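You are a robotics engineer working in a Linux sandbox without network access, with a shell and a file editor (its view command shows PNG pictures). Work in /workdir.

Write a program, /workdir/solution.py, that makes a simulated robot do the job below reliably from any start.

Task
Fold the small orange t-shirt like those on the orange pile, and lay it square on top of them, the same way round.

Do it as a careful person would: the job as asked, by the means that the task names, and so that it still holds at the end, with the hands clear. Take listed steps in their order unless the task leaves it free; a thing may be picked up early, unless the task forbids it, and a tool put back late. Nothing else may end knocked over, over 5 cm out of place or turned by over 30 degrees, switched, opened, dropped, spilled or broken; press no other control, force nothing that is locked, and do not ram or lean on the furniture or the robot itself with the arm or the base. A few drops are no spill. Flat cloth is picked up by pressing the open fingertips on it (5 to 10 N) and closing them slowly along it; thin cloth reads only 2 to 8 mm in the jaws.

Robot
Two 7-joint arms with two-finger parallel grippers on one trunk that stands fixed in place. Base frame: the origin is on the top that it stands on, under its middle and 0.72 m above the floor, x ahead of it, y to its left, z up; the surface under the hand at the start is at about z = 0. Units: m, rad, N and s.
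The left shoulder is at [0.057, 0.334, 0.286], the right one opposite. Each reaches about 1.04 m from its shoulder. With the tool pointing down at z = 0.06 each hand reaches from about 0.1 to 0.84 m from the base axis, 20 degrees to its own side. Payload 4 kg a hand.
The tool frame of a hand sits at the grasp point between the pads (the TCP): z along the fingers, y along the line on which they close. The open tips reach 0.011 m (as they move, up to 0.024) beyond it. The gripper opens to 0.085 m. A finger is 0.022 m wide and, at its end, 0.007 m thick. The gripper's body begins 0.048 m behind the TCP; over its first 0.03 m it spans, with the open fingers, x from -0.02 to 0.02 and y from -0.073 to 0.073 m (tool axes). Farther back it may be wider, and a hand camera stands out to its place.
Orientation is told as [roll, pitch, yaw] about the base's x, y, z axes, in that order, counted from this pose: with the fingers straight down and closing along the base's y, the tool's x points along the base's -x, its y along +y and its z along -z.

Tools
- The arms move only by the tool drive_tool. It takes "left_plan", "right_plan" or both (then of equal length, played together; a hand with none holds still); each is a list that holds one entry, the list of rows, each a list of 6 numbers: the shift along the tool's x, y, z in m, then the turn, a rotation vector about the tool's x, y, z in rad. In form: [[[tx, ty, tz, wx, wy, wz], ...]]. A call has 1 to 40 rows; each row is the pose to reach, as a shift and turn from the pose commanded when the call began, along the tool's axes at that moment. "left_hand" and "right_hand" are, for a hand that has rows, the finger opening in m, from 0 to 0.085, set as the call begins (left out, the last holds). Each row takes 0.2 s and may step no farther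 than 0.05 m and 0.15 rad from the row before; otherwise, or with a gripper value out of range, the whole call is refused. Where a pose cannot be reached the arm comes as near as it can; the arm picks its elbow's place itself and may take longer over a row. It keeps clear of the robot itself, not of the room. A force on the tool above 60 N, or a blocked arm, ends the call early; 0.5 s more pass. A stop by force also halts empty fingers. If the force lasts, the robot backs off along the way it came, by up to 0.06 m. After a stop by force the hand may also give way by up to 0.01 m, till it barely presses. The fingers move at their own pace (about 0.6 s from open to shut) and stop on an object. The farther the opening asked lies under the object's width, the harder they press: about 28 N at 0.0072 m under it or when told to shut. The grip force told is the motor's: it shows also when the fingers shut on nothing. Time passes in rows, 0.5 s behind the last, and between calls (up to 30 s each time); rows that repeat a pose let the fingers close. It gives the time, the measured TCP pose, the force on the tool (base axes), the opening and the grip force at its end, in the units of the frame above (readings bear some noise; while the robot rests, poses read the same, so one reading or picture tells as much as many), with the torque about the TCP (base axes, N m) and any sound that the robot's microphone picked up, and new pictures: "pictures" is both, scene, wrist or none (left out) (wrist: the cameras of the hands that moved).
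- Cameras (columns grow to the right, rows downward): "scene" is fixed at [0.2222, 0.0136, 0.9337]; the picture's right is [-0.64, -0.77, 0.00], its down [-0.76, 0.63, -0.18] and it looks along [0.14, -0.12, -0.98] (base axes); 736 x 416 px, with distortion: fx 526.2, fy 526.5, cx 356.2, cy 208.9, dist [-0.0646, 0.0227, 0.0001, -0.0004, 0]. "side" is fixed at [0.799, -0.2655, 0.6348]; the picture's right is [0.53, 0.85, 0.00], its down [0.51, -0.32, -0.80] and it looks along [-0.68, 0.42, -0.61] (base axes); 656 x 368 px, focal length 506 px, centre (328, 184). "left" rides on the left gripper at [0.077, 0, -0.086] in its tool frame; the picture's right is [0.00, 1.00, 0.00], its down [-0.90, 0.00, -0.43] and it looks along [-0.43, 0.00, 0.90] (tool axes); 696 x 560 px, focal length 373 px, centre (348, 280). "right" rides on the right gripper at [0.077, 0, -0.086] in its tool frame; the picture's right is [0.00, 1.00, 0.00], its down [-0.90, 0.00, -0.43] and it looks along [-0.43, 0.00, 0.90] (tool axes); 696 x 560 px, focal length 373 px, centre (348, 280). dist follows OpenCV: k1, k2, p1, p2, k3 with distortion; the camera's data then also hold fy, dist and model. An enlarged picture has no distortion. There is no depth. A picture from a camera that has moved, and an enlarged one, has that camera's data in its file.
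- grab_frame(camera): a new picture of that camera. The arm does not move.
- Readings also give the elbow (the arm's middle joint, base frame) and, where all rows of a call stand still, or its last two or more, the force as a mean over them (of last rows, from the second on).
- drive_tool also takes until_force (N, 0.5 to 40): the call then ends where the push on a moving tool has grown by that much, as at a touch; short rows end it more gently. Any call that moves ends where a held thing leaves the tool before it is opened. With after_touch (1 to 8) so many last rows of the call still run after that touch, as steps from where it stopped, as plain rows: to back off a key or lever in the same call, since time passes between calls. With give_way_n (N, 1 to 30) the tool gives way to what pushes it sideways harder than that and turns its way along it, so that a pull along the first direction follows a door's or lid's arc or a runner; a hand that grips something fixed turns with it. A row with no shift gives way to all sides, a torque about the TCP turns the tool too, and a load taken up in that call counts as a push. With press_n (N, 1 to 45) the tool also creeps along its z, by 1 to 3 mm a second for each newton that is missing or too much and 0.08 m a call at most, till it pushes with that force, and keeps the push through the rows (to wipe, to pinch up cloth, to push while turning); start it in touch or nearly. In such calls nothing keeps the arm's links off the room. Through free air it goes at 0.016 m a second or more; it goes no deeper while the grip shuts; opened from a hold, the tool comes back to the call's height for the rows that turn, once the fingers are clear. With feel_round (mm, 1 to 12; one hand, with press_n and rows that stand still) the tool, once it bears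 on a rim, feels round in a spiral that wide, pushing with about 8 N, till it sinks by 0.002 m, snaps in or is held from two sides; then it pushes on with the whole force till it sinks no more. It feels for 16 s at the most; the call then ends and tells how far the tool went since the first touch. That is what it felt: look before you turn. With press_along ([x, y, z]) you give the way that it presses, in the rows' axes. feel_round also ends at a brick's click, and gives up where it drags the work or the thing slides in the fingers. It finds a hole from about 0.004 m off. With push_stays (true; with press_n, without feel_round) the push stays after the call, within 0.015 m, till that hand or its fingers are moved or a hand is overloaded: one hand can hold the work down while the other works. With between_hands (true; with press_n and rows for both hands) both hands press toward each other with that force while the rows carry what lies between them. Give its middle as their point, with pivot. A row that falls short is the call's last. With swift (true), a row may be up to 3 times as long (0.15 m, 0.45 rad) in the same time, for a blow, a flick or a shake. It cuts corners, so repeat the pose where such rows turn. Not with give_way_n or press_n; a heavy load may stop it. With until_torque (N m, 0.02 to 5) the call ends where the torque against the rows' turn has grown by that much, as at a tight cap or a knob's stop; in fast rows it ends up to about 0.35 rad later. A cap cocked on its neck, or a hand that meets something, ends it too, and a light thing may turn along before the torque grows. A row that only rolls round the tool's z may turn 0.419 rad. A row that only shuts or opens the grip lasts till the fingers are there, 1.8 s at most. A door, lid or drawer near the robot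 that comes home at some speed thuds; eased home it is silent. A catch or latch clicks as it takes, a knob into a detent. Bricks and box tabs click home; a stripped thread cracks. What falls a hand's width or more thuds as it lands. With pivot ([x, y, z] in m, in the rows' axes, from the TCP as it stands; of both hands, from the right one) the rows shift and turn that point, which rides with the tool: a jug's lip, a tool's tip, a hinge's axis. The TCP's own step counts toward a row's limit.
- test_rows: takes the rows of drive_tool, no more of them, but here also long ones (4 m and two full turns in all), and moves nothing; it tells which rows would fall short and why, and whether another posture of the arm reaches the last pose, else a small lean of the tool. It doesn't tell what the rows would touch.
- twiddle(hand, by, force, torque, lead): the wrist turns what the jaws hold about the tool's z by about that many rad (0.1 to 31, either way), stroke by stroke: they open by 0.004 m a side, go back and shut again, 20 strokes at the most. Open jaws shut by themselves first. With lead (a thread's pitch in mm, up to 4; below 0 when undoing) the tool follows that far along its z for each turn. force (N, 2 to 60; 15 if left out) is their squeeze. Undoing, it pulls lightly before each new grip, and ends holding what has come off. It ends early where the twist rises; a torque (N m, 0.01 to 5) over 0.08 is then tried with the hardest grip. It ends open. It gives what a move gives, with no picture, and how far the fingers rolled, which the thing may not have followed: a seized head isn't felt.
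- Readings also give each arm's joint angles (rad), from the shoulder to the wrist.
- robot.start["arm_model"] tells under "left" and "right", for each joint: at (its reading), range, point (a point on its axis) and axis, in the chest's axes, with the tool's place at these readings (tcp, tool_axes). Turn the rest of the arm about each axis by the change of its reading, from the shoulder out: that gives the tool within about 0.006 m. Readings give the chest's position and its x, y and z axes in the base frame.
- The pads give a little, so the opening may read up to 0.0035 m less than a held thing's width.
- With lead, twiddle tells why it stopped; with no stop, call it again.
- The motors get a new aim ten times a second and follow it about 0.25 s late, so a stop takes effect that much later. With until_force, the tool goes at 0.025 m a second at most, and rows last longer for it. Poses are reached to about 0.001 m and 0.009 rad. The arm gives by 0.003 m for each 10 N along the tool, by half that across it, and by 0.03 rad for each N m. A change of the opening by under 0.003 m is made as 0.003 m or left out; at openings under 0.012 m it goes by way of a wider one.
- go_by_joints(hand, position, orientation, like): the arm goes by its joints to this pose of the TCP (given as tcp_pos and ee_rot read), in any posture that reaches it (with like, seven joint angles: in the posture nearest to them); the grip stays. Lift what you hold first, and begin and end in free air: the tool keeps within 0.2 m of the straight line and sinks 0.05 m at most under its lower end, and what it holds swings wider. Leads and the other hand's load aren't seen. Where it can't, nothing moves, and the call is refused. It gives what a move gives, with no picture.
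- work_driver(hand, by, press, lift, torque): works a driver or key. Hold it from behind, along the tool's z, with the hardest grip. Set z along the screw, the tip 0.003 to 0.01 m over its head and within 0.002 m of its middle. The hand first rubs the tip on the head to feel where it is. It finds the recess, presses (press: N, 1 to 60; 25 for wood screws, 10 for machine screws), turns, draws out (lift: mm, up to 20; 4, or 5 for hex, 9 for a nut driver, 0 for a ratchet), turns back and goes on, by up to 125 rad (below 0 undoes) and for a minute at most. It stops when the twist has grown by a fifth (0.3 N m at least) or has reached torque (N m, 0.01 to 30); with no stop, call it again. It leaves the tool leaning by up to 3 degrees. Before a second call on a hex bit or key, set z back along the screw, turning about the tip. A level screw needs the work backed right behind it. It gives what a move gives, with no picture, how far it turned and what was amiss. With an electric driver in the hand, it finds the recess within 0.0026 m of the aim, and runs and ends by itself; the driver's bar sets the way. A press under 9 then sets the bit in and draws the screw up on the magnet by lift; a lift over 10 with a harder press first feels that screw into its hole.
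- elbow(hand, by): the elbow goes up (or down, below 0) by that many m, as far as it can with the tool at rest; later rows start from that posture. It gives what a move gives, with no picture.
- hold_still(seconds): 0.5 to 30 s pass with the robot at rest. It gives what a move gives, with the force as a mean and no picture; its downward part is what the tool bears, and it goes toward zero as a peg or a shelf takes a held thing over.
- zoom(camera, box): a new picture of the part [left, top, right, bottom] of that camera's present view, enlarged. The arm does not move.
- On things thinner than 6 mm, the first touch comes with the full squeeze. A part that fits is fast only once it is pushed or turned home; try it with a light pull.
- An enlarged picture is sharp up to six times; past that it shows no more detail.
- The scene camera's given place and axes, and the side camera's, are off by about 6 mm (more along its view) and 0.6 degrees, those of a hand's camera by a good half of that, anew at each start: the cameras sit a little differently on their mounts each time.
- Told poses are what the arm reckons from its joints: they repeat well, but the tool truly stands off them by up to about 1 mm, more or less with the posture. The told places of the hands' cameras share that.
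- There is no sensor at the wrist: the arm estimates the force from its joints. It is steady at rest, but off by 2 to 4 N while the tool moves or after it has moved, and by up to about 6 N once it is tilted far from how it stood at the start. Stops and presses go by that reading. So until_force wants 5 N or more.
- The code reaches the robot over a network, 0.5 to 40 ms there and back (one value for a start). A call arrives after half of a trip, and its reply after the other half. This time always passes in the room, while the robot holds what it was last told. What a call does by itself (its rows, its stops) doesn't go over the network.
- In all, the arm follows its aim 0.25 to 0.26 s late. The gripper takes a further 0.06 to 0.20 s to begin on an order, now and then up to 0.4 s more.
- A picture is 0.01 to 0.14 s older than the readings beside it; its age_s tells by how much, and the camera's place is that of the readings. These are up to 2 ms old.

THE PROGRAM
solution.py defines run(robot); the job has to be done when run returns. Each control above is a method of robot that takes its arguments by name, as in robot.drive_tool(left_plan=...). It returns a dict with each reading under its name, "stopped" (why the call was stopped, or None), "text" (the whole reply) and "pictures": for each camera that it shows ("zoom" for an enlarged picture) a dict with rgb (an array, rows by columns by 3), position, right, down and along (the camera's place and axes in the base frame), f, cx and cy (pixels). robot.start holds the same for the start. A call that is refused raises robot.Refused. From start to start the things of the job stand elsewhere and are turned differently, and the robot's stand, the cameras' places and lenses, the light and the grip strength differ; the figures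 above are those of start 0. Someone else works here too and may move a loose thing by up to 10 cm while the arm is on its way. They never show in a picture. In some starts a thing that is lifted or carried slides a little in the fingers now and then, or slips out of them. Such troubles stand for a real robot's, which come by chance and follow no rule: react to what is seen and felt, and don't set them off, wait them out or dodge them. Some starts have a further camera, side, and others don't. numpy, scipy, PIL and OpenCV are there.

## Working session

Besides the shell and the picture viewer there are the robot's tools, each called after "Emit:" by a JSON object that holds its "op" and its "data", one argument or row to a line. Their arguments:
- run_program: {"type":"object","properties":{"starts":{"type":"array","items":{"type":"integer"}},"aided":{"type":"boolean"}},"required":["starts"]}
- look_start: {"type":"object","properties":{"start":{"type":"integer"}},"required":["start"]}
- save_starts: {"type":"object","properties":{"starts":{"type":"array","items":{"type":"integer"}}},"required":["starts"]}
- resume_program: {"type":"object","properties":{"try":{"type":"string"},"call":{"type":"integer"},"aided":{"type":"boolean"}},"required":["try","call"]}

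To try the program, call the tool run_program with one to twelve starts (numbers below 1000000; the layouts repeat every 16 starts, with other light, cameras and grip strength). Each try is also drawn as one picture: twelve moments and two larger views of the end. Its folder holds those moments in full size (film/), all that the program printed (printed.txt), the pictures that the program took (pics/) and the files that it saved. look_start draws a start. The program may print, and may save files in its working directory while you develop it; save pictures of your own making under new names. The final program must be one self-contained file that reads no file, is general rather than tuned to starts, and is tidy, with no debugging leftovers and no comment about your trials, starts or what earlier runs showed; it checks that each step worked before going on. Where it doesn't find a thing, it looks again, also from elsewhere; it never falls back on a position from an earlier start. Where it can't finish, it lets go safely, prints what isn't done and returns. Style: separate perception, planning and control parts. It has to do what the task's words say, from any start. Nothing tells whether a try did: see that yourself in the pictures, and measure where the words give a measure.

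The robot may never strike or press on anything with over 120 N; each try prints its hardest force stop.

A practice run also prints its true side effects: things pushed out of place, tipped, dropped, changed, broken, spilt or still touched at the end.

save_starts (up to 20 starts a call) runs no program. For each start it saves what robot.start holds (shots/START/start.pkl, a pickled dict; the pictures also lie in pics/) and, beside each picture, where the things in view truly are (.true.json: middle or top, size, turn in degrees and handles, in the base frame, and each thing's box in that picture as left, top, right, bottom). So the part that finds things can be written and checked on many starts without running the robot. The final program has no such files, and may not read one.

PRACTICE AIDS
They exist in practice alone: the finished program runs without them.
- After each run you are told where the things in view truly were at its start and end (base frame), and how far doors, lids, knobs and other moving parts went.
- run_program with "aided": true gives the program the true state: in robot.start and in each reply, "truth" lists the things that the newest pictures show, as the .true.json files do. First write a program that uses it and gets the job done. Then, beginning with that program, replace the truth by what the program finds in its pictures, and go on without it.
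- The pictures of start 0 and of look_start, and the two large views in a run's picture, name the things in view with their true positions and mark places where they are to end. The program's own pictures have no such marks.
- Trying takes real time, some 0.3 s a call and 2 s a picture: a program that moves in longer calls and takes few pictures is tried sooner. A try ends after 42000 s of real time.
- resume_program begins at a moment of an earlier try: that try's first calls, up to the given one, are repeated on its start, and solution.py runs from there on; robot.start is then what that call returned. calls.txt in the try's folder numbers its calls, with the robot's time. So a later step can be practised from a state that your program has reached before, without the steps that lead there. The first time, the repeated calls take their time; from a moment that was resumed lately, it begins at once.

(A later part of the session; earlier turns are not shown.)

```bash
cd /workdir/dev; cat mk.sh; cat wrap.py; cat c1.py; cat s1_geo.py
```

```text
#!/bin/bash
# mk.sh [extra dev files]: builds solution.py
cd /workdir/dev && cat s1_geo.py s2_see.py s3_arm.py s4_plan.py s5_act.py "$@" > ../solution.py


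# ---- development logging
import pickle, time, traceback
def _log(kind, **data):
    with open("log.pkl", "ab") as f:
        pickle.dump({"kind": kind, **data}, f)
def _pic(p):
    return {**{k: v for k, v in p.items() if k != "rgb"}, "jpg": cv2.imencode(".jpg", np.ascontiguousarray(p["rgb"][..., ::-1]), [1, 95])[1]}
def _way(w):
    return np.r_[w.tip, w.yaw, w.lean]
class _Robot:
    def __init__(self, robot):
        self.robot, self.start, self.Refused, self.n, self.truth, self.film = robot, robot.start, robot.Refused, 0, robot.start.get("truth"), False
    def __getattr__(self, name):
        def call(**k):
            if self.film and name == "drive_tool" and "pictures" not in k and len((k.get("left_plan") or k["right_plan"])[0]) > 8:
                k["pictures"] = "both"
            try:
                r = getattr(self.robot, name)(**k)
            except self.Refused as e:
                _log("refused", name=name, text=str(e), args=k)
                raise
            self.n += 1
            self.truth = r.get("truth") or self.truth
            _log("call", name=name, n=self.n, args=k, r={a: b for a, b in r.items() if a not in ("pictures", "text")},
                 pics={c: _pic(p) for c, p in (r.get("pictures") or {}).items()})
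            return r
        return call
def run(robot):
    t0 = time.time()
    robot = _Robot(robot)
    _log("start", r={a: b for a, b in robot.start.items() if a not in ("pictures", "text")})
    if not robot.start["pictures"]:
        robot.start = {**robot.start, "pictures": {**robot.grab_frame(camera="scene")["pictures"]}}
    job = Job(robot)
    decide, carry_out, measure, take_off, names = job.next_step, job.hands.carry_out, job.measure_pile, job.take_off_pile, []
    def seen(outline, print_at=None, whole=True):
        _log("seen", n=robot.n, outline=outline, print_at=print_at, whole=whole, truth=robot.truth, angle=job.angle,
             free=np.packbits(job.table.to_rim > 0), t=job.hands.reading["time_s"], clock=time.time() - t0)
    def spy_step(patch):
        t = time.process_time()
        seen(patch.shape.outline, patch.print_at, patch.whole)
        name, plan = decide(patch)
        names.append(job.holds[-1] if name == LAY_OUT else name)
        print("#" + names[-1])
        _log("plan", name=name, short=names[-1], cost=plan.cost, cpu=time.process_time() - t, refused=job.refused,
             routes={h: np.array([_way(w) for w in [plan.pinch[h]] + plan.carry[h]]) for h in plan.pinch})
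        return name, plan
    def spy_take_off():
        seen(job.pile.box.rim())
        _log("plan", name="off", short="off", routes={})
        take_off()
    def spy_carry(plan):
        robot.film = True
        try:
            carry_out(plan)
        finally:
            robot.film = False
    def spy_pile(spot):
        p = measure(spot)
        _log("pile", n=robot.n, top=p.top, print_at=p.print_at, outline=p.seen.shape.outline, truth=robot.truth,
             box=p.box and (p.box.frame.origin, p.box.frame.angle, p.box.width, p.box.length, p.box.sticks_out))
        return p
    job.next_step, job.hands.carry_out, job.measure_pile, job.take_off_pile = spy_step, spy_carry, spy_pile, spy_take_off
    import io, contextlib
    out = io.StringIO()
    with contextlib.redirect_stdout(out):
        try:
            configure(job, int(round(robot.start["left_tcp_pos"][0] * 1e4)) + int(round(robot.start["right_tcp_pos"][2] * 1e4)))
            for k in range(CAP):
                late = time.time() - t0 - 60 * MINUTES
                if late > 0 and (job.angle is None or job.on_pile or late > 1200):
                    if not job.on_pile:
                        patch = job.find_shirt()
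                        seen(patch.shape.outline, patch.print_at, patch.whole)
                    break
                try:
                    if job.step():
                        print("DONE")
                        if late > -60 * AGAIN:
                            break
                except (Setback, robot.Refused) as trouble:
                    _log("setback", text=str(trouble), n=robot.n)
                    print("setback:", trouble)
        except Exception:
            print("EXC", traceback.format_exc()[-400:])
    _log("end", text=out.getvalue())
    lines = [l for l in out.getvalue().splitlines() if l not in (LAY_OUT, FOLD_SIDE, FOLD_CHEST, TRANSFER)]
    for a, b in ((FOLD_SIDE, "S"), (FOLD_CHEST, "C"), (TRANSFER, "T"), ("#", ""), ("setback: the", "!"), ("take it off the pile", "off"),
                 ("on the pile: print", "p"), ("mm from the one below, overhang", "o")):
        lines = [l.replace(a, b) for l in lines]
    print(" | ".join(lines)[-600:])
CAP = 8
def configure(job, key):
    job.DRAPE = key % 2 == 1
    print("drape" if job.DRAPE else "hem")
"""Folds the loose t-shirt like those on the pile and lays it on top of them.

The shirt is lifted and laid out until it lies flat on its face. Its sides are then folded in, its hem is
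brought up to its shoulders, and the packet is turned over onto the pile. Every step begins with a fresh
look, and the look decides which step comes next.
"""
import itertools
from collections import namedtuple
from functools import partial

import cv2
import numpy as np
from scipy import ndimage
from scipy.spatial.transform import Rotation

HANDS = ("left", "right")
OTHER = {"left": "right", "right": "left"}
TOOL_DOWN = np.diag([-1.0, 1.0, -1.0])
TIP = 0.024          # how far the shut fingertips reach beyond the TCP
MIRROR = np.array([-1.0, 1.0])


class Setback(Exception):
    """A step did not go as planned; the job goes on from a fresh look."""


# =========================================================================== geometry

def norm(v):
    return np.linalg.norm(v, axis=-1)


def unit(v):
    return np.asarray(v, float) / max(np.linalg.norm(v), 1e-9)


def heading(angle):
    return np.stack([np.cos(angle), np.sin(angle)], -1)


def angle_of(v):
    return np.arctan2(v[..., 1], v[..., 0])


def left_of(v):
    return np.array([-v[1], v[0]])


def wrap(angle):
    return (angle + np.pi) % (2 * np.pi) - np.pi


def excess(value, limit):
    return np.maximum(0, value - limit)


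def at_height(xy, z):
    xy = np.asarray(xy)[..., :2]
    return np.concatenate([xy, np.full(xy.shape[:-1] + (1,), z)], -1)


def evenly(polygon, spacing):
    """Points at even distances round a closed polygon."""
    closed = np.vstack([polygon, polygon[:1]])
    run = np.r_[0, np.cumsum(norm(np.diff(closed, axis=0)))]
    at = np.linspace(0, run[-1], max(8, int(run[-1] / spacing)), endpoint=False)
    return np.stack([np.interp(at, run, closed[:, i]) for i in (0, 1)], 1)


def disc(radius, spacing):
    """Points of a grid that fill a disc round the origin."""
    steps = np.arange(-int(radius / spacing), int(radius / spacing) + 1) * spacing
    points = np.array(list(itertools.product(steps, steps)))
    return points[norm(points) <= radius]


def sample(field, cells):
    """Values of a grid at places given in (row, column)."""
    flat = cells.astype(np.float32).reshape(-1, 2)
    grid = np.resize(flat, ((len(flat) + 1023) // 1024, 1024, 2))
    values = cv2.remap(field, grid[..., 1], grid[..., 0], cv2.INTER_LINEAR, borderMode=cv2.BORDER_REPLICATE)
    return values.ravel()[:len(flat)].reshape(cells.shape[:-1])


def behind_balls(origin, rays, centres, radii):
    """Which unit rays from the origin meet one of the balls."""
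    away = norm(centres - origin)
    apart = away > radii + 0.015
    limits = np.sqrt(away[apart] ** 2 - radii[apart] ** 2)
    return (rays @ (centres[apart] - origin).T > limits).any(-1)


class Frame:
    """A place and a turn on the table. On a shirt, x runs across it and y from its collar toward its hem."""

    def __init__(self, origin, angle):
        self.origin, self.angle = np.asarray(origin, float), float(angle)
        self.axes = heading(np.array([angle, angle + np.pi / 2]))

    def place(self, points):
        return np.asarray(points) @ self.axes + self.origin

    def local(self, points):
        return (np.asarray(points) - self.origin) @ self.axes.T


class Way:
    """A pose of the fingertips. At yaw 0 the fingers close along y and the camera stands out to -x;
    `lean` is the level direction toward which the fingers point, with the angle as its length.
    `step` is the longest row on the way to this pose."""

    def __init__(self, xy, z, yaw, lean=(0.0, 0.0), step=0.045):
        self.tip, self.yaw = np.array([xy[0], xy[1], z], float), float(yaw)
        self.lean, self.step = np.asarray(lean, float), step

    @classmethod
    def of_tool(cls, tcp, axes):
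        fingers = axes[:, 2]
        lean = unit(fingers[:2]) * np.arccos(np.clip(-fingers[2], -1, 1))
        upright = Rotation.from_rotvec([lean[1], -lean[0], 0]).as_matrix().T @ axes
        tip = tcp + TIP * fingers
        return cls(tip, tip[2], angle_of(-upright[:2, 0]), lean)

    def but(self, xy=None, z=None, yaw=None, lean=None, step=None):
        return Way(self.tip if xy is None else xy, self.tip[2] if z is None else z,
                   self.yaw if yaw is None else yaw, self.lean if lean is None else lean, step or self.step)

    def toward(self, other, share):
        tip = self.tip + share * (other.tip - self.tip)
        return Way(tip, tip[2], self.yaw + share * (other.yaw - self.yaw),
                   self.lean + share * (other.lean - self.lean))

    def rows_to(self, other):
        lean, spin = norm(other.lean - self.lean), abs(other.yaw - self.yaw)
        shift = norm(other.tip - self.tip) + TIP * lean
        turn = np.hypot(spin, lean) + 0.3 * min(lean, spin)
        return max(1, int(np.ceil(max(shift / other.step, turn / 0.14))))


def tool_poses(ways):
    """TCP positions and tool axes of a list of poses."""
    lean = np.array([[w.lean[1], -w.lean[0], 0.0] for w in ways])
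    spin = np.array([[0.0, 0.0, w.yaw] for w in ways])
    axes = (Rotation.from_rotvec(lean) * Rotation.from_rotvec(spin)).as_matrix() @ TOOL_DOWN
    return np.array([w.tip for w in ways]) - TIP * axes[:, :, 2], axes


def in_rows(routes):
    """Cuts routes of equal length, each beginning with its starting pose, into rows played together."""
    rows = {hand: [] for hand in routes}
    for k in range(1, len(next(iter(routes.values())))):
        count = max(route[k - 1].rows_to(route[k]) for route in routes.values())
        for hand, route in routes.items():
            rows[hand] += [route[k - 1].toward(route[k], (i + 1) / count) for i in range(count)]
    return rows


def fingertip_drop(opening):
    """How much less far the fingertips reach at this opening than when shut."""
    swing = (opening / 2 - 0.0053) / 0.057
    return 0.057 * (1 - np.sqrt(1 - swing ** 2))


class Shape:
    """A region of the plane given by its outline, with its signed distance (below 0 inside)."""
    CELL = 0.002

    def __init__(self, outline):
        outline = np.asarray(outline, float)
        area = cv2.contourArea(outline.astype(np.float32), oriented=True)
        self.outline, self.area = (outline, area) if area > 0 else (outline[::-1], -area)
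        self.corner = outline.min(0) - 0.1
        mask = np.zeros(((outline.max(0) + 0.1 - self.corner) / self.CELL).astype(int), np.uint8)
        cv2.fillPoly(mask, [np.round((outline - self.corner)[:, ::-1] / self.CELL * 16).astype(np.int32)], 1, shift=4)
        self.middle = self.corner + np.argwhere(mask).mean(0) * self.CELL
        field = ndimage.distance_transform_edt(1 - mask) - ndimage.distance_transform_edt(mask)
        self.field = (ndimage.gaussian_filter(field - 0.5 * np.sign(field) + 0.5, 0.7) * self.CELL).astype(np.float32)

    def distance(self, points):
        return sample(self.field, (np.asarray(points) - self.corner) / self.CELL)

    def sides(self, tolerance, hull=False):
        """The outline as straight pieces (start, end), counter-clockwise."""
        points = self.outline.astype(np.float32)
        points = cv2.approxPolyDP(cv2.convexHull(points) if hull else points, tolerance, True)[:, 0].astype(float)
        return list(zip(points, np.roll(points, -1, 0)))

    def tips(self):
        """The corners that stand out: (point, outward direction, sharpness from 0.5 to 1)."""
        edge, ring = evenly(self.outline, 0.004), heading(np.linspace(0, 2 * np.pi, 48, endpoint=False))
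        outside = np.mean([np.clip(0.5 + self.distance(edge[:, None] + r * ring) / 0.008, 0, 1)
                           for r in (0.02, 0.035, 0.05)], 0)
        sharpness = outside.mean(1)
        peaks = (sharpness == ndimage.maximum_filter1d(sharpness, 21, mode="wrap")) & (sharpness > 0.52)
        return [(edge[i], unit(outside[i] @ ring), sharpness[i]) for i in np.flatnonzero(peaks)]
```

```bash
cd /workdir/dev; cat s2_see.py
```

```text
# =========================================================================== perception: pictures

UNSEEN, THING, TABLE, CLOTH, WHITE = range(5)
CELL, MAP_CORNER, MAP_SIZE = 0.002, np.array([-0.4, -0.9]), (650, 900)
MAP = (MAP_CORNER + CELL * np.moveaxis(np.indices(MAP_SIZE), 0, -1)).astype(np.float32)


def distance_to(mask):
    """How many cells each cell lies from the mask."""
    return cv2.distanceTransform((~mask).astype(np.uint8), cv2.DIST_L2, 5)


def map_mask(polygon):
    mask = np.zeros(MAP_SIZE, np.uint8)
    cv2.fillPoly(mask, [np.round((polygon - MAP_CORNER)[:, ::-1] / CELL).astype(np.int32)], 1)
    return mask > 0


def label_pixels(rgb, hidden):
    """Sorts pixels by how their colour differs from the table's, which is the cool one in the picture."""
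    colour = cv2.GaussianBlur(rgb.astype(np.float32), (0, 0), 0.8) + 4
    red, yellow = np.moveaxis(np.log(colour[..., :2] / colour[..., 1:]), -1, 0)
    warmth = cv2.GaussianBlur(red + yellow, (0, 0), 1.5)
    cool = (warmth < 0.3) & (colour[..., 1] > 40) & ~hidden
    if cool.sum() < 2000:
        return np.full(hidden.shape, UNSEEN, np.uint8)
    red, yellow = red - np.percentile(red[cool], 35), yellow - np.median(yellow[cool])
    parts = ndimage.label(ndimage.binary_opening((red > 0.53) & (yellow > 0.3) & ~hidden))[0]
    core, around = np.zeros_like(hidden), np.zeros_like(hidden)
    for index in np.flatnonzero(np.bincount(parts.ravel())[1:] > 300) + 1:
        part = parts == index
        ring = (np.abs(distance_to(part) - 18) < 12) & (parts == 0) & ~hidden
        if 0.58 < red[part].mean() < 0.97 and cool[ring].sum() > 0.45 * ring.sum() + 100:
            core, around = core | part, around | (ring & cool)
    if not core.any():
        return np.full(hidden.shape, UNSEEN, np.uint8)
    table, away = np.median(colour[around], 0), distance_to(core)
    white = (colour[..., 0] > max(0.85 * np.median(colour[core][:, 0]), 1.35 * table[0])) & (yellow < 0.33)
    white = ndimage.binary_opening(white & (red > np.median(red[around]) + 0.1))
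    labels = np.full(hidden.shape, THING, np.uint8)
    labels[(warmth < np.median(warmth[around]) + 0.11) & (colour[..., 1] > 0.35 * table[1])] = TABLE
    labels[white & (away < 20)] = WHITE
    labels[(red > np.median(red[core]) - 0.26) & (yellow > 0.25) & (away < 4)] = CLOTH
    labels[hidden] = UNSEEN
    return labels


class View:
    """One picture with its pixels labelled; what the robot itself hides counts as unseen."""

    def __init__(self, picture, centres, radii):
        self.picture, self.position = picture, np.array(picture["position"], float)
        self.axes = np.array([picture[name] for name in ("right", "down", "along")], float)
        rows, columns = picture["rgb"].shape[:2]
        v, u = np.mgrid[1.5:rows:4, 1.5:columns:4]
        rays = at_height(np.stack([u - picture["cx"], v - picture["cy"]], -1), picture["f"]) @ self.axes
        hidden = behind_balls(self.position, rays / norm(rays)[..., None], centres, radii)
        self.labels = label_pixels(picture["rgb"], np.kron(hidden, np.ones((4, 4)))[:rows, :columns] > 0)

    def labels_at(self, points, z):
        """The labels of a grid of points on the level at this height."""
        picture = self.picture
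        seen = (at_height(points, z) - self.position) @ self.axes.T
        depth = np.maximum(seen[..., 2], 1e-3)
        x, y = np.clip(seen[..., 0] / depth, -1.2, 1.2), np.clip(seen[..., 1] / depth, -1.2, 1.2)
        if picture.get("dist") is not None:
            k1, k2, p1, p2, k3 = (list(picture["dist"]) + [0.0] * 5)[:5]
            r = x * x + y * y
            radial = 1 + r * (k1 + r * (k2 + r * k3))
            x, y = (x * radial + 2 * p1 * x * y + p2 * (r + 2 * x * x),
                    y * radial + p1 * (r + 2 * y * y) + 2 * p2 * x * y)
        u = np.where(seen[..., 2] > 0.02, picture["cx"] + picture["f"] * x, -9)
        v = picture["cy"] + picture.get("fy", picture["f"]) * y
        return cv2.remap(self.labels, u.astype(np.float32), v.astype(np.float32), cv2.INTER_NEAREST)

    def onto_level(self, points, z):
        """Where points are seen to lie on the level at this height."""
        rays = points - self.position
        return (self.position + rays * (z - self.position[2]) / rays[..., 2:])[..., :2]


def from_above(views, z=0.004, pile=None):
    """A map of labels from some views, the first ones counting first. The pile's cloth is left out."""
    labels = np.zeros(MAP_SIZE, np.uint8)
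    for view in views:
        seen = view.labels_at(MAP, z)
        if pile is not None:
            rim = pile.box.rim(0.012)
            shadow = np.vstack([rim, view.onto_level(at_height(rim, pile.top), z)]).astype(np.float32)
            seen[map_mask(cv2.convexHull(shadow)[:, 0]) & (seen >= CLOTH)] = THING
        labels = np.where(labels == UNSEEN, seen, labels)
    return labels


class Patch:
    """A piece of orange cloth on a map: its shape, where it runs out of sight and where its print shows."""

    def __init__(self, cells, labels):
        self.shape = Shape(MAP_CORNER + CELL * cells)
        self.cut = MAP_CORNER + CELL * cells[distance_to(labels == UNSEEN)[tuple(cells.T)] < 3]
        self.whole = len(self.cut) < 4
        inside = map_mask(self.shape.outline)
        marks, count = ndimage.label(inside & (labels != CLOTH) & (labels != UNSEEN))
        white = ndimage.sum(labels == WHITE, marks, np.arange(1, count + 1)) * CELL ** 2
        shows = count > 0 and white.max() > 1e-4
        self.print_at = MAP[marks == 1 + np.argmax(white)].mean(0).astype(float) if shows else None


def patches_on(labels, parted=False):
    """The pieces of cloth on a map, the largest first. With `parted`, those that only touch count as two."""
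    cloth = labels == CLOTH
    near_print = distance_to((labels == WHITE) & (distance_to(cloth) < 3)) < 18
    closed = distance_to(distance_to(cloth) > 18) > 18
    mask = ndimage.binary_opening(ndimage.binary_fill_holes(cloth | (closed & near_print)), iterations=2)
    if parted:
        cores = ndimage.label(distance_to(~mask) > 0.06 / CELL)[0]
        nearest = cores[tuple(ndimage.distance_transform_edt(cores == 0, return_indices=True)[1])]
        mask &= ndimage.maximum_filter(nearest, 3) == ndimage.minimum_filter(nearest, 3)
    outlines = cv2.findContours(mask.astype(np.uint8), cv2.RETR_EXTERNAL, cv2.CHAIN_APPROX_NONE)[0]
    outlines = sorted(outlines, key=cv2.contourArea, reverse=True)[:4]
    return [Patch(o[:, 0, ::-1], labels) for o in outlines if cv2.contourArea(o) * CELL ** 2 > 0.004]


class TableTop:
    """Where the table is known to be free, but for the shirt itself."""

    def __init__(self):
        self.bare, self.free = np.zeros(MAP_SIZE, bool), np.zeros(MAP_SIZE, bool)
        self.to_rim = self.to_things = None

    def update(self, labels, shirt=None):
        free = labels == TABLE
        self.bare |= cv2.medianBlur(free.astype(np.uint8), 9) > 0
        if shirt is not None:
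            free |= distance_to(map_mask(shirt.shape.outline)) < 6
        self.free = np.where(labels == UNSEEN, self.free, free)
        outlines = cv2.findContours(self.bare.astype(np.uint8), cv2.RETR_EXTERNAL, cv2.CHAIN_APPROX_SIMPLE)[0]
        top = np.zeros(MAP_SIZE, np.uint8)
        if outlines:
            cv2.fillConvexPoly(top, cv2.convexHull(max(outlines, key=cv2.contourArea)), 1)
        smooth = (cv2.medianBlur(self.free.astype(np.uint8), 9) & top) > 0
        self.to_rim = (distance_to(~smooth) - distance_to(smooth)) * np.float32(CELL)
        self.to_things = distance_to(~smooth & (distance_to(top == 0) > 10)) * np.float32(CELL)

    def room(self, points):
        """How far points are from anything else and from the table's edge; below 0 where it is not free."""
        return sample(self.to_rim, (np.asarray(points) - MAP_CORNER) / CELL)

    def clearance(self, points):
        """How far points are from the other things on the table."""
        return sample(self.to_things, (np.asarray(points) - MAP_CORNER) / CELL)


# =========================================================================== perception: folded shirts

class Box:
    """The rectangle that a folded shirt fills. Its frame lies at the middle of the collar end."""
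    COLLAR = 0.012       # how far the collar's tips stand out of that end

    def __init__(self, shape, angle):
        edge = evenly(shape.outline, 0.003)
        directions = angle_of(np.roll(edge, -6, 0) - np.roll(edge, 6, 0))
        for window in (0.35, 0.2, 0.12, 0.12):
            off = wrap(4 * (directions - angle)) / 4
            angle += np.average(off, weights=np.exp(-(off / window) ** 2) + 1e-9)
        frame, steps = Frame(shape.middle, angle), np.arange(-0.32, 0.32, 0.001)
        inside = shape.distance(frame.place(np.stack(np.meshgrid(steps, steps, indexing="ij"), -1))) < 0
        (left, right), (top, bottom) = self.usual_ends(inside.T, steps), self.usual_ends(inside, steps)
        self.frame = Frame(frame.place([(left + right) / 2, top - self.COLLAR]), angle)
        self.width, self.length = right - left, bottom - top + self.COLLAR
        self.middle = self.frame.place([0, self.length / 2])
        self.inside = evenly(self.rim(-0.022), 0.005)
        self.filled = float(np.mean(shape.distance(evenly(self.rim(-0.018), 0.005)) < 0))
        self.sticks_out = float(self.beyond(edge).max())

    @staticmethod
    def usual_ends(lines, steps):
        lines = lines[lines.sum(1) > 0.6 * np.percentile(lines.sum(1)[lines.any(1)], 70)]
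        return np.median(steps[lines.argmax(1)]), np.median(steps[::-1][lines[:, ::-1].argmax(1)])

    def rim(self, margin=0.0):
        x = self.width / 2 + margin
        top = -margin + (self.COLLAR if margin < 0 else 0)
        return self.frame.place([[-x, top], [x, top], [x, self.length + margin], [-x, self.length + margin]])

    def beyond(self, points):
        """How far points lie outside."""
        half = np.array([self.width, self.length]) / 2
        return (np.abs(self.frame.local(points) - [0, half[1]]) - half).max(-1)


def folded_box(patch):
    """The box of a folded shirt whose print shows, or None if the patch is no such thing."""
    if patch.print_at is None:
        return None
    corners = cv2.boxPoints(cv2.minAreaRect(patch.shape.outline.astype(np.float32))).astype(float)
    along = max(corners[1] - corners[0], corners[2] - corners[1], key=norm)
    along *= np.sign(along @ (patch.print_at - patch.shape.middle)) or 1
    box = Box(patch.shape, angle_of(along) - np.pi / 2)
    return box if box.filled > 0.85 and box.sticks_out < 0.04 and box.length < 0.32 else None


class Pile:
    """The pile of folded shirts, measured from two views taken side by side."""

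    def __init__(self, views, near):
        prints = [self.patch(view, 0.0, near).print_at for view in views]
        if any(point is None for point in prints):
            raise Setback("the print on the pile does not show")
        slopes = [(view.position[:2] - point) / view.position[2] for view, point in zip(views, prints)]
        apart = slopes[0] - slopes[1]
        self.top = float(np.clip((prints[1] - prints[0]) @ apart / (apart @ apart), 0.01, 0.2))
        self.print_at = prints[0] + self.top * slopes[0]
        self.seen = self.patch(views[0], self.top - 0.01, near)
        self.box = folded_box(self.seen)

    @staticmethod
    def patch(view, z, near):
        found = [p for p in patches_on(from_above([view], z), parted=True) if norm(p.shape.middle - near) < 0.2]
        if not found:
            raise Setback("the pile is not where it was")
        return min(found, key=lambda p: norm(p.shape.middle - near) + (p.print_at is None))


# =========================================================================== perception: the loose shirt

# The shirt's pattern, in m: across from its middle, and down from the collar's tips.
HALF_PATTERN = [(0.0, 0.016), (0.03, 0.012), (0.052, 0.0), (0.066, 0.011), (0.155, 0.049), (0.2, 0.069),
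                (0.25, 0.1), (0.2, 0.184), (0.16, 0.172), (0.157, 0.433)]
PATTERN = np.array(HALF_PATTERN + [(-x, y) for x, y in HALF_PATTERN[:0:-1]])
LENGTH, HALF_WIDTH = 0.433, 0.158
PRINT_AT = np.array([0.0, 0.145])
FLAT = Shape(PATTERN)
RIM = evenly(FLAT.outline, 0.005)
COLLAR_RIM = RIM[(np.abs(RIM[:, 0]) < 0.1) & (RIM[:, 1] < 0.1)]
HEM_RIM = RIM[RIM[:, 1] > LENGTH - 0.06]
BODY_RIM = RIM[(np.abs(RIM[:, 0]) < 0.13) | (RIM[:, 1] > 0.2)]


def fitted(shape, rim, frame, reach=0.012):
    """The frame, near the given one, in which these points of a rim lie best on the outline."""
    for scale in np.geomspace(reach, 0.005, 8):
        points = frame.place(rim)
        slope = np.stack([shape.distance(points + d) - shape.distance(points - d) for d in 0.002 * np.eye(2)], 1) / 0.004
        middle, off = points.mean(0), shape.distance(points)
        lever = (points - middle)[:, ::-1] * MIRROR
        weights = 1 / (1 + (off / scale) ** 2)
        rates = np.column_stack([slope, (lever * slope).sum(1)]) * weights[:, None]
        step = np.linalg.solve(rates.T @ rates + np.diag([0.3, 0.3, 0.003]), -rates.T @ (off * weights))
        frame = Frame(Frame(middle + step[:2], step[2]).place(frame.origin - middle), frame.angle + step[2])
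    return frame


def agreement(shape, points, tolerance):
    """The share of the points that lie on the outline."""
    return np.exp(-(shape.distance(points) / tolerance) ** 2).mean(-1)


def onto_outline(shape, point, direction, reach):
    """Where a line that comes from outside along this direction meets the outline near the point, or None."""
    line = point + np.outer(np.arange(-reach, reach, 0.001), direction)
    inside = shape.distance(line) < 0
    return line[np.argmax(inside)] if inside.any() and not inside[0] else None


# A part of the shirt that shows in its outline: how sure that is, the pattern's frame there, and two spots by which
# to take it, on the table and on the pattern.
Part = namedtuple("Part", "score frame spots points")


def find_collar(shape):
    """The collar with the shoulders on either side of it."""
    edge = evenly(shape.outline, 0.004)
    before, after = np.roll(edge, 14, 0), np.roll(edge, -14, 0)
    frames = [Frame((a + b) / 2, angle_of(b - a)) for a, b in zip(before, after)]
    rough = agreement(shape, np.array([frame.place(COLLAR_RIM - [0, 0.003]) for frame in frames]), 0.007)
    peaks = np.flatnonzero(rough == ndimage.maximum_filter1d(rough, 15, mode="wrap"))
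    found = []
    for i, squeeze in itertools.product(peaks[np.argsort(-rough[peaks])][:6], ([1.0, 1.0], [0.88, 1.0])):
        rim = COLLAR_RIM * squeeze
        frame = fitted(shape, rim, frames[i], 0.007)
        notch, *tips = shape.distance(frame.place(np.array([[0, 0.008], [-0.05, 0.008], [0.05, 0.008]]) * squeeze))
        score = squeeze[0] * agreement(shape, frame.place(rim), 0.004) * np.clip((notch - max(tips)) / 0.007, 0, 1)
        shoulders = [shoulder_spot(shape, frame, side) for side in (-1, 1)]
        if all(shoulders):
            spots, points = (np.array(part) for part in zip(*shoulders))
            found.append(Part(score * np.interp(np.abs(points[:, 0]).mean(), (0.08, 0.13), (0.6, 1)), frame, spots, points))
    return max(found, key=lambda part: part.score, default=Part(0.0, None, None, None))


def shoulder_spot(shape, frame, side):
    """The spot just inside a shoulder's edge, as far from the collar as that edge runs true; and its pattern point."""
    found = []
    for x in np.arange(0.08, 0.165, 0.01):
        point = np.array([side * x, np.interp(x, *np.transpose(HALF_PATTERN[:6]))])
        edge = onto_outline(shape, frame.place(point), frame.axes[1], 0.008 + 0.3 * (x - 0.06))
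        if edge is None:
            break
        found.append((edge + 0.009 * frame.axes[1], point + [0, 0.009]))
    return found[max(0, len(found) - 3)] if found else None


def find_hem(shape):
    """The hem with its two corners."""
    found = []
    for (a, _, _), (b, _, _) in itertools.permutations(shape.tips(), 2):
        frame = Frame(Frame((a + b) / 2, angle_of(b - a)).place([0, -LENGTH]), angle_of(b - a))
        if abs(norm(b - a) - 2 * HALF_WIDTH + 0.01) < 0.035 and frame.local(shape.middle)[1] < LENGTH - 0.08:
            frame = fitted(shape, HEM_RIM, frame)
            points = np.array([[-1], [1]]) * [HALF_WIDTH - 0.014, 0] + [0, LENGTH - 0.008]
            corners = [corner_spot(shape, frame, point) for point in points]
            score = agreement(shape, frame.place(HEM_RIM), 0.012) * min(fit for _, fit in corners)
            found.append(Part(score, frame, np.array([spot for spot, _ in corners]), points))
    return max(found, key=lambda part: part.score, default=Part(0.0, None, None, None))


def corner_spot(shape, frame, point):
    """Where a point of the pattern lies when the rim near it is fitted by itself, and how well that fits."""
    rim = RIM[norm(RIM - point) < 0.05]
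    frame = fitted(shape, rim, frame, 0.02)
    return frame.place(point), agreement(shape, frame.place(rim), 0.006)


def body_frame(shape, parts):
    """The frame in which the shirt's body fits its outline best, and how far that outline is off."""
    frames = [fitted(shape, BODY_RIM, part.frame, 0.02) for part in parts if part.score > 0.2]
    found = [(frame, np.percentile(np.abs(shape.distance(frame.place(BODY_RIM))), 93)) for frame in frames]
    return min(found, key=lambda fit: fit[1], default=(None, np.inf))


def sleeve_end(shape, frame, side):
    """The point of a sleeve that lies farthest out, in the shirt's frame."""
    edge = frame.local(shape.outline)
    edge = edge[edge[:, 1] < 0.22]
    return edge[np.argmax(side * edge[:, 0] - 0.15 * np.abs(edge[:, 1] - 0.08))]


def half_folded(shape, angle, side, crease):
    """For a shirt with this side folded in: its frame, and its crease's distance from the middle as a line over y."""
    rim = BODY_RIM[side * BODY_RIM[:, 0] < 0.06]
    frame = fitted(shape, rim, Frame(Frame(shape.middle, angle).place([0.04 * side, -0.21]), angle), 0.025)
    heights = np.linspace(0.07, 0.39, 7)
    edge = [onto_outline(shape, frame.place([side * crease, y]), -side * frame.axes[0], 0.028) for y in heights]
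    if agreement(shape, frame.place(rim), 0.012) < 0.65 or any(point is None for point in edge):
        return None
    return frame, np.polyfit(heights, np.abs(frame.local(edge)[:, 0]), 1)


def end_spots(shape, box, at_collar, inset=0.008):
    """Two spots just inside one end of a folded shirt, near its corners; in the box's frame."""
    y, inward = (0.0, 1) if at_collar else (box.length, -1)
    spots = []
    for side in (-1, 1):
        rim = onto_outline(shape, box.frame.place([side * box.width / 2, y + 0.045 * inward]), -side * box.frame.axes[0], 0.03)
        x = (side * box.width / 2 if rim is None else box.frame.local(rim)[0]) - side * 0.018
        end = onto_outline(shape, box.frame.place([x, y]), inward * box.frame.axes[1], 0.04)
        spots.append([x, (y if end is None else box.frame.local(end)[1]) + inset * inward])
    return np.array(spots)
```

```bash
cd /workdir/dev; cat s3_arm.py
```

```text
# =========================================================================== planning: the arms

HAND_BALLS = (((0, 0, -0.24), 0.05), ((0, 0, -0.17), 0.05), ((0, 0, -0.11), 0.048), ((0, 0.035, -0.06), 0.032),
              ((0, -0.035, -0.06), 0.032), ((0, 0, 0), 0.022), ((0.077, 0, -0.095), 0.035),
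              ((0.06, 0.025, -0.16), 0.035), ((0.06, -0.025, -0.16), 0.035))
POST_BALLS = [((0, 0, 0.02), 0.055), ((0.035, 0, 0.075), 0.045), ((-0.03, 0, 0.075), 0.05)] + [
    ((-0.25 * z, 0, z), 0.028) for z in np.arange(0.12, 0.9, 0.05)]


class Arm:
    """Kinematics of one arm, for many postures at once."""

    def __init__(self, start, hand):
        model = start["arm_model"][hand]
        chest, axes = np.array(start["chest position"]), np.array(start["chest axes"])
        self.zero, self.limits = np.array(model["at"]), np.array(model["range"])
        self.points = np.array(model["point"]) @ axes + chest
        self.axes = np.array([unit(a) for a in np.array(model["axis"]) @ axes])
        self.tcp = np.array(model["tcp"]) @ axes + chest
        self.tool = (np.array(model["tool_axes"]) @ axes).T
        self.cross = np.array([np.cross(np.eye(3), a) for a in self.axes])
        self.shoulder = self.points[1]
        self.side = np.sign(self.shoulder[1])

    def forward(self, q):
        """TCP, tool axes, joint points and joint axes."""
        turn, shift = np.broadcast_to(np.eye(3), (len(q), 3, 3)), np.zeros((len(q), 3))
        points, axes = [], []
        for i in range(7):
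            point = turn @ self.points[i] + shift
            points.append(point)
            axes.append(turn @ self.axes[i])
            d = (q[:, i] - self.zero[i])[:, None, None]
            turn = turn @ (np.eye(3) + np.sin(d) * self.cross[i] + (1 - np.cos(d)) * (self.cross[i] @ self.cross[i]))
            shift = point - turn @ self.points[i]
        return turn @ self.tcp + shift, turn @ self.tool, np.stack(points, 1), np.stack(axes, 1)

    def solve(self, q, tcp, tool, rounds):
        """Least joint steps toward a pose, within the limits; gives the postures and their misses."""
        low, high = self.limits[:, 0] + 0.02, self.limits[:, 1] - 0.02
        for k in range(rounds + 1):
            place, now, points, axes = self.forward(q)
            error = np.hstack([tcp - place, Rotation.from_matrix(tool @ now.transpose(0, 2, 1)).as_rotvec()])
            miss = norm(error[:, :3]) + 0.2 * norm(error[:, 3:])
            if k == rounds:
                return q, miss
            jacobian = np.concatenate([np.cross(axes, place[:, None] - points), axes], 2)
            for _ in range(2):
                square = jacobian.transpose(0, 2, 1) @ jacobian + 1e-4 * np.eye(6)
                step = (jacobian @ np.linalg.solve(square, error[..., None]))[..., 0]
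                stuck = ((q <= low) & (step < 0)) | ((q >= high) & (step > 0))
                if not stuck.any():
                    break
                jacobian = jacobian * ~stuck[..., None]
            step /= np.maximum(1, np.abs(step).max(1, keepdims=True) / 0.6)
            q = np.clip(q + step, low, high)

    def postures(self, way):
        """Different elbow-up postures that reach a pose."""
        tcp, tool = tool_poses([way])
        bearing = -self.side * angle_of(tcp[0] - self.shoulder)
        seeds = np.array([[bearing + 1.2 * swing, 0.5, swing, 1.7, -0.4 * swing, 1.1, roll]
                          for swing in (-1.7, -1.2, -0.8, -0.4, 0.0, 0.5, 1.0) for roll in (-2.2, 0.0, 2.2)])
        seeds[:, 0] = wrap(seeds[:, 0])
        q, miss = self.solve(np.clip(seeds, *self.limits.T), tcp, tool, 16)
        q = q[miss < 0.002]
        return q[np.unique(np.round(q / 0.3), axis=0, return_index=True)[1]]

    def follow(self, q, rows):
        """Postures along the rows (posture, row, joint) and a cost that grows near the limits."""
        track, worst = [], np.zeros(len(q))
        for tcp, tool in zip(*tool_poses(rows)):
            new, miss = self.solve(q, tcp, tool, 2)
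            worst = np.maximum(worst, miss + 0.02 * excess(np.abs(new - q).max(1), 0.45))
            track.append(new)
            q = new
        track = np.stack(track, 1)
        room = np.minimum(track - self.limits[:, 0], self.limits[:, 1] - track).min(1)
        return track, 13 * (excess(0.3, room) ** 2).sum(1) + 1000 * excess(worst, 0.002)

    def leans(self, tip, leans):
        """A rough cost of reaching a point with each of these leans, and points along the arm (lean, point, 3)."""
        upper, fore = norm(self.points[3] - self.shoulder), norm(self.points[5] - self.points[3])
        angle = norm(leans)[:, None]
        fingers = np.hstack([leans * np.sinc(angle / np.pi), -np.cos(angle)])
        wrist = tip - (norm(self.tcp - self.points[5]) + TIP) * fingers
        reach = norm(wrist - self.shoulder)[:, None]
        out = (wrist - self.shoulder) / reach
        up = [0.0, 0.0, 1.0] - out[:, 2:] * out
        along = np.minimum(upper, (upper ** 2 + reach ** 2 - fore ** 2) / (2 * reach))
        elbow = self.shoulder + along * out + np.sqrt(excess(upper ** 2, along ** 2)) * up / norm(up)[:, None]
        bend = np.arccos(np.clip(((wrist - elbow) * fingers).sum(1) / norm(wrist - elbow), -1, 1))
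        strain = (excess(reach[:, 0], 0.69) + excess(0.275, reach[:, 0]) + 0.3 * excess(bend, 1.75)
                  + excess(0.08, norm((wrist - self.shoulder)[:, :2])))
        points = [tip - 0.12 * fingers, tip - 0.22 * fingers] + [wrist + s * (elbow - wrist) for s in (0, 0.3, 0.6, 1)]
        return 60 * strain + 2 * angle[:, 0] + 2 * angle[:, 0] ** 2, np.stack(points, 1)

    def body(self, q):
        """Balls that cover the arm and its hand: centres (..., ball, 3) and radii."""
        tcp, tool, points, _ = self.forward(q.reshape(-1, 7))
        shoulder, elbow, wrist = points[:, 1], points[:, 3], points[:, 5]
        balls = [(shoulder + s * (elbow - shoulder), 0.055) for s in (0.3, 0.55, 0.8, 1.0)]
        balls += [(elbow + s * (wrist - elbow), 0.052) for s in (0.25, 0.5, 0.75, 1.0)]
        balls += [(tcp + tool @ np.array(offset), radius) for offset, radius in HAND_BALLS]
        centres = np.stack([b[0] for b in balls], 1)
        return centres.reshape(q.shape[:-1] + centres.shape[1:]), np.array([b[1] for b in balls])


HOVER = 0.15         # the height from which a hand comes down on cloth
OPEN, BITE = 0.085, 0.032
THING_HEIGHT = 0.05  # how high the other things on the table are taken to be
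LOW_BALLS = np.array([(0, 0.024, 0, 0.016), (0, -0.024, 0, 0.016), (0, 0.035, -0.06, 0.028), (0, -0.035, -0.06, 0.028),
                      (0.077, 0, -0.095, 0.03)])
LEANS = disc(1.05, 0.06)
GAZE = unit([-0.19, 0.0, 0.98])      # the middle of what a hand's camera sees past the fingers, in tool axes
EYE, EYE_AXES = np.array([0.077, 0.0, -0.086]), np.array([[0.0, 1.0, 0.0], [-0.9, 0.0, -0.43], [-0.43, 0.0, 0.9]])


def least_gap(centres, radii, other_centres, other_radii):
    """The least gap between two sets of balls at each moment."""
    return (norm(centres[..., :, None, :] - other_centres[..., None, :, :])
            - radii[:, None] - other_radii).min((-1, -2))


def crowding(gap):
    return (excess(0.025, gap) / 0.012) ** 2


# Routes by hand from a pinch to a release, with their cost and, if any, a function for the cost of later steps.
Candidate = namedtuple("Candidate", "cost routes sequel", defaults=[None])


class Plan:
    """Routes for the hands, and the postures in which to begin them. Each route runs: clear of the other hand,
    over the spot, pinch, ..., release, up, clear of the other hand."""

    def __init__(self, cost, routes, postures):
        self.cost, self.postures, self.bite, self.shake = cost, postures, BITE, False
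        self.approach, self.over, self.pinch, self.release = (
            {hand: route[k] for hand, route in routes.items()} for k in (0, 1, 2, -3))
        self.carry = {hand: route[3:-2] for hand, route in routes.items()}
        self.retreat = {hand: route[-2:] for hand, route in routes.items()}


class Planner:
    """Finds postures and leans with which the arms can follow routes and keep clear of the robot."""
    FEASIBLE = 10.0

    def __init__(self, start, table):
        self.table = table
        self.arms = {hand: Arm(start, hand) for hand in HANDS}
        fixed = POST_BALLS + [(at_height(arm.shoulder, z), 0.055) for arm in self.arms.values()
                              for z in (0.03, 0.09, 0.15, 0.21, 0.27)]
        self.fixed = np.array([ball[0] for ball in fixed], float), np.array([ball[1] for ball in fixed])
        self.post = tuple(part[:len(POST_BALLS)] for part in self.fixed)

    def balls(self, joints, openings):
        """Balls that cover all of the robot that can get into a picture."""
        parts = [self.fixed]
        for hand, arm in self.arms.items():
            centres, radii = arm.body(joints[hand])
            tcp, tool = arm.forward(joints[hand][None])[:2]
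            fingers = np.array([(0, side * (openings[hand] / 2 + out), z, radius) for side in (-1, 1) for out, z, radius
                                in ((0.004, 0.008, 0.016), (0.006, -0.006, 0.017), (0.008, -0.022, 0.02))])
            solid = radii > 0.025
            parts += [(centres[solid], radii[solid]), (tcp[0] + fingers[:, :3] @ tool[0].T, fingers[:, 3])]
        return np.vstack([part[0] for part in parts]), np.concatenate([part[1] for part in parts])

    def strain(self, hand, points):
        """A rough cost of pinching cloth at these points."""
        away = norm(points - self.arms[hand].shoulder[:2])
        return ((excess(0.26, away) / 0.05) ** 2 + (excess(away, 0.68) / 0.07) ** 2
                + (excess(0.135, norm(points - [0.03, 0.0])) / 0.02) ** 2 + (excess(0.0, points[..., 0]) / 0.05) ** 2)

    def pair_strain(self, left, right):
        crossed = excess(right[..., 1] - left[..., 1], 0) / (0.3 * norm(left - right))
        return self.strain("left", left) + self.strain("right", right) + crossed ** 2

    def posture_cost(self, hand, track):
        """Cost of the arm's nearness to the robot's fixed parts and to the table, and its balls."""
        centres, radii = self.arms[hand].body(track)
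        gap = least_gap(centres[..., 2:, :], radii[2:], *self.fixed).min(1)
        low = excess(0.45, centres[..., 3, 2].min(1)) + excess(0.18, centres[..., 7, 2].min(1))
        return crowding(gap) + 10 * low, centres, radii

    def clutter(self, rows):
        """Cost of the hand's nearness to other things and to the table's edge, where it is down at the table."""
        rows = [way for way in rows if way.tip[2] < 0.028]
        if not rows:
            return 0.0
        tcp, tool = tool_poses(rows)
        centres = tcp[:, None] + LOW_BALLS[:, :3] @ tool.transpose(0, 2, 1)
        gap = np.maximum(centres[..., 2] - THING_HEIGHT, self.table.clearance(centres[..., :2])) - LOW_BALLS[:, 3]
        room = self.table.room(np.array([way.tip[:2] for way in rows]))
        return (excess(0.005, gap.min()) / 0.004) ** 2 + (excess(0.022, room.min()) / 0.004) ** 2

    def options(self, hand, rows, now):
        """The best few ways to follow rows, with the hand either way round: (cost, flip, posture, balls)."""
        arm, found = self.arms[hand], []
        for flip in (0.0, np.pi):
            flipped = [way.but(yaw=way.yaw + flip) for way in rows]
            clutter = self.clutter(flipped)
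            postures = arm.postures(flipped[0]) if clutter < self.FEASIBLE else []
            if len(postures):
                track, cost = arm.follow(postures, flipped)
                extra, centres, radii = self.posture_cost(hand, track[:, ::2])
                cost += extra + clutter + 0.05 * np.abs(postures - now).max(1)
                found += [(cost[i], flip, postures[i], (centres[i], radii)) for i in np.argsort(cost)[:6]]
        return [option for option in found if option[0] < self.FEASIBLE]

    def leaning(self, ways, pinching=False, margin=0.015):
        """Poses for one or both hands with the least leans that bring them into reach and keep the arms apart.
        For a pinch, both fingers stay level."""
        shortlists = []
        for hand, way in ways.items():
            leans = np.outer(np.arange(-10, 11) * 0.06, heading(way.yaw)) if pinching else LEANS
            cost, points = self.arms[hand].leans(way.tip, leans)
            few = np.argsort(cost)[:70]
            cost = cost[few] + crowding(least_gap(points[few], np.full(6, 0.05), *self.post))
            shortlists.append((leans[few], cost, points[few]))
        if len(ways) == 1 or norm(ways["left"].tip - ways["right"].tip) > 0.45:
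            picks = [np.argmin(cost) for _, cost, _ in shortlists]
        else:
            (_, cost_a, points_a), (_, cost_b, points_b) = shortlists
            gap = least_gap(points_a[:, None], np.full(6, 0.055), points_b[None], np.full(6, 0.055))
            picks = np.unravel_index(np.argmin(cost_a[:, None] + cost_b + crowding(gap - margin)), gap.shape)
        return {hand: way.but(lean=leans[pick] + pinching * way.lean)
                for (hand, way), (leans, _, _), pick in zip(ways.items(), shortlists, picks)}

    def rising(self, ways):
        """The poses over the hands' places: straight above them, and from there clear of each other."""
        above = {hand: way.but(z=HOVER + excess(way.tip[2], 0.03)) for hand, way in ways.items()}
        if len(ways) == 1:
            return [above, above]
        apart = {hand: (way.tip - ways[OTHER[hand]].tip)[:2] for hand, way in ways.items()}
        return [above, self.leaning({hand: way.but(xy=way.tip[:2] + unit(apart[hand]) * excess(0.28, norm(apart[hand])) / 2)
                                     for hand, way in above.items()})]

    def plan(self, routes, joints, margin=0.015):
        """The plan for these routes, or None. If the arms crowd each other, they are leant farther apart."""
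        stations = [self.leaning(dict(zip(routes, ways)), k == 0, margin) for k, ways in enumerate(zip(*routes.values()))]
        stations = self.rising(stations[0])[::-1] + stations + self.rising(stations[-1])
        leant = {hand: [station[hand] for station in stations] for hand in routes}
        rows, choices = in_rows({hand: route[:1] + route for hand, route in leant.items()}), []
        for hand in HANDS:
            if hand in rows:
                choices.append(self.options(hand, rows[hand], joints[hand]))
            else:
                posture = self.parked(hand, joints)[1]
                choices.append([(0.0, 0.0, posture, self.arms[hand].body(posture))])
            if not choices[-1]:
                return None
        cost, pair = min(((a[0] + b[0] + crowding(least_gap(*a[3], *b[3]).min()), (a, b))
                          for a, b in itertools.product(*choices)), key=lambda choice: choice[0])
        chosen = dict(zip(HANDS, pair))
        cost += sum(2 * norm(route[2].lean) for route in leant.values())
        turned = {hand: [way.but(yaw=way.yaw + chosen[hand][1]) for way in route] for hand, route in leant.items()}
        plans = [Plan(cost, turned, {hand: chosen[hand][2] for hand in HANDS})] * int(cost < self.FEASIBLE)
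        if len(routes) == 2 and margin < 0.05 and 4 < crowding(least_gap(*pair[0][3], *pair[1][3]).min()) < 30:
            plans += filter(None, [self.plan(routes, joints, margin + 0.04)])
        return min(plans, key=lambda plan: plan.cost, default=None)

    def best(self, candidates, joints):
        """The best plan among candidates, or None."""
        best, found = None, 0
        for candidate in sorted(candidates, key=lambda candidate: candidate.cost)[:50]:
            if best and (candidate.cost + 0.4 > best.cost or found > 9):
                break
            plan = self.plan(candidate.routes, joints)
            if plan:
                found += 1
                plan.cost += candidate.cost
                if candidate.sequel and (best is None or plan.cost < best.cost):
                    plan.cost += candidate.sequel()
                best = plan if best is None or plan.cost < best.cost else best
        return best

    def nearest(self, hand, way, now):
        """The best posture for one pose: (cost, posture)."""
        arm = self.arms[hand]
        postures = arm.postures(way)
        if not len(postures):
            return np.inf, now
        cost = (arm.follow(postures, [way])[1] + self.posture_cost(hand, postures[:, None])[0]
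                + 0.1 * np.abs(postures - now).max(1) + 0.02 * np.abs(postures - now).sum(1))
        return cost.min(), postures[np.argmin(cost)]

    def parked(self, hand, joints):
        """A pose out of the other hand's way, and its posture."""
        arm = self.arms[hand]
        spot = arm.shoulder[:2] + [0.29, 0.12 * arm.side]
        tcp, tool = arm.forward(joints[hand][None])[:2]
        now = Way.of_tool(tcp[0], tool[0])
        if norm(now.tip - at_height(spot, 0.28)) < 0.03:
            return now, joints[hand]
        ways = [Way(spot, 0.28, now.yaw + turn) for turn in (0.0, -1.2, 1.2)]
        costs, postures = zip(*[self.nearest(hand, way, joints[hand]) for way in ways])
        return ways[np.argmin(costs)], postures[np.argmin(costs)]

    def viewpoint(self, wanted, height, joints, not_from=()):
        """The hand that can best look at these points of the table, and goals (pose, posture) for both hands."""
        spot, found = (wanted.min(0) + wanted.max(0)) / 2, []
        rest = {hand: self.parked(hand, joints) for hand in HANDS}
        for hand, yaw in itertools.product(HANDS, np.arange(8) * np.pi / 4):
            way = Way(spot, height, yaw)
            for _ in range(8):
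                way = self.leaning({hand: way})[hand]
                (tcp,), (tool,) = tool_poses([way])
                eye, gaze = tcp + tool @ EYE, tool @ GAZE
                miss = spot - (eye - gaze * eye[2] / min(gaze[2], -0.3))[:2]
                way = way.but(xy=way.tip[:2] + 0.5 * miss)
            cost, posture = self.nearest(hand, way, joints[hand])
            goals = {**rest, hand: (way, posture)}
            postures = {name: goal[1] for name, goal in goals.items()}
            rays = at_height(wanted, 0.0) - eye
            x, y, z = EYE_AXES @ tool.T @ rays.T
            lost = (np.abs(x) > 0.88 * z) | (y < -0.72 * z) | (y > 0.7 * z) | behind_balls(
                eye, rays / norm(rays)[:, None], *self.balls(postures, dict.fromkeys(HANDS, OPEN)))
            gap = least_gap(*self.arms["left"].body(postures["left"]), *self.arms["right"].body(postures["right"]))
            cost += 15 * lost.mean() + 4 * (norm(eye[:2] - spot) / eye[2]) ** 2 + crowding(gap)
            found.append((cost + sum(20 * excess(0.15, norm(eye - used)) for used in not_from), hand, goals))
        return min(found, key=lambda choice: choice[0])[1:]

    def sequence(self, goals, joints):
        """Moves (hand, pose, posture) that bring both arms to their goals and keep them clear of each other."""
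        aside = {hand: self.parked(hand, joints) for hand in HANDS}
        found = []
        for parked in ((), HANDS[:1], HANDS[1:], HANDS, HANDS[::-1]):
            for order in (HANDS, HANDS[::-1]):
                moves = [(hand, *aside[hand]) for hand in parked] + [(hand, *goals[hand]) for hand in order]
                now, gap = dict(joints), 0.02
                for hand, _, posture in moves:
                    track = now[hand] + np.linspace(0, 1, 20)[2:, None] * (posture - now[hand])
                    other = self.arms[OTHER[hand]].body(now[OTHER[hand]])
                    gap = min(gap, least_gap(*self.arms[hand].body(track), *other).min())
                    now[hand] = posture
                found.append((0.003 * len(parked) - gap, moves))
        return min(found, key=lambda choice: choice[0])[1]
```

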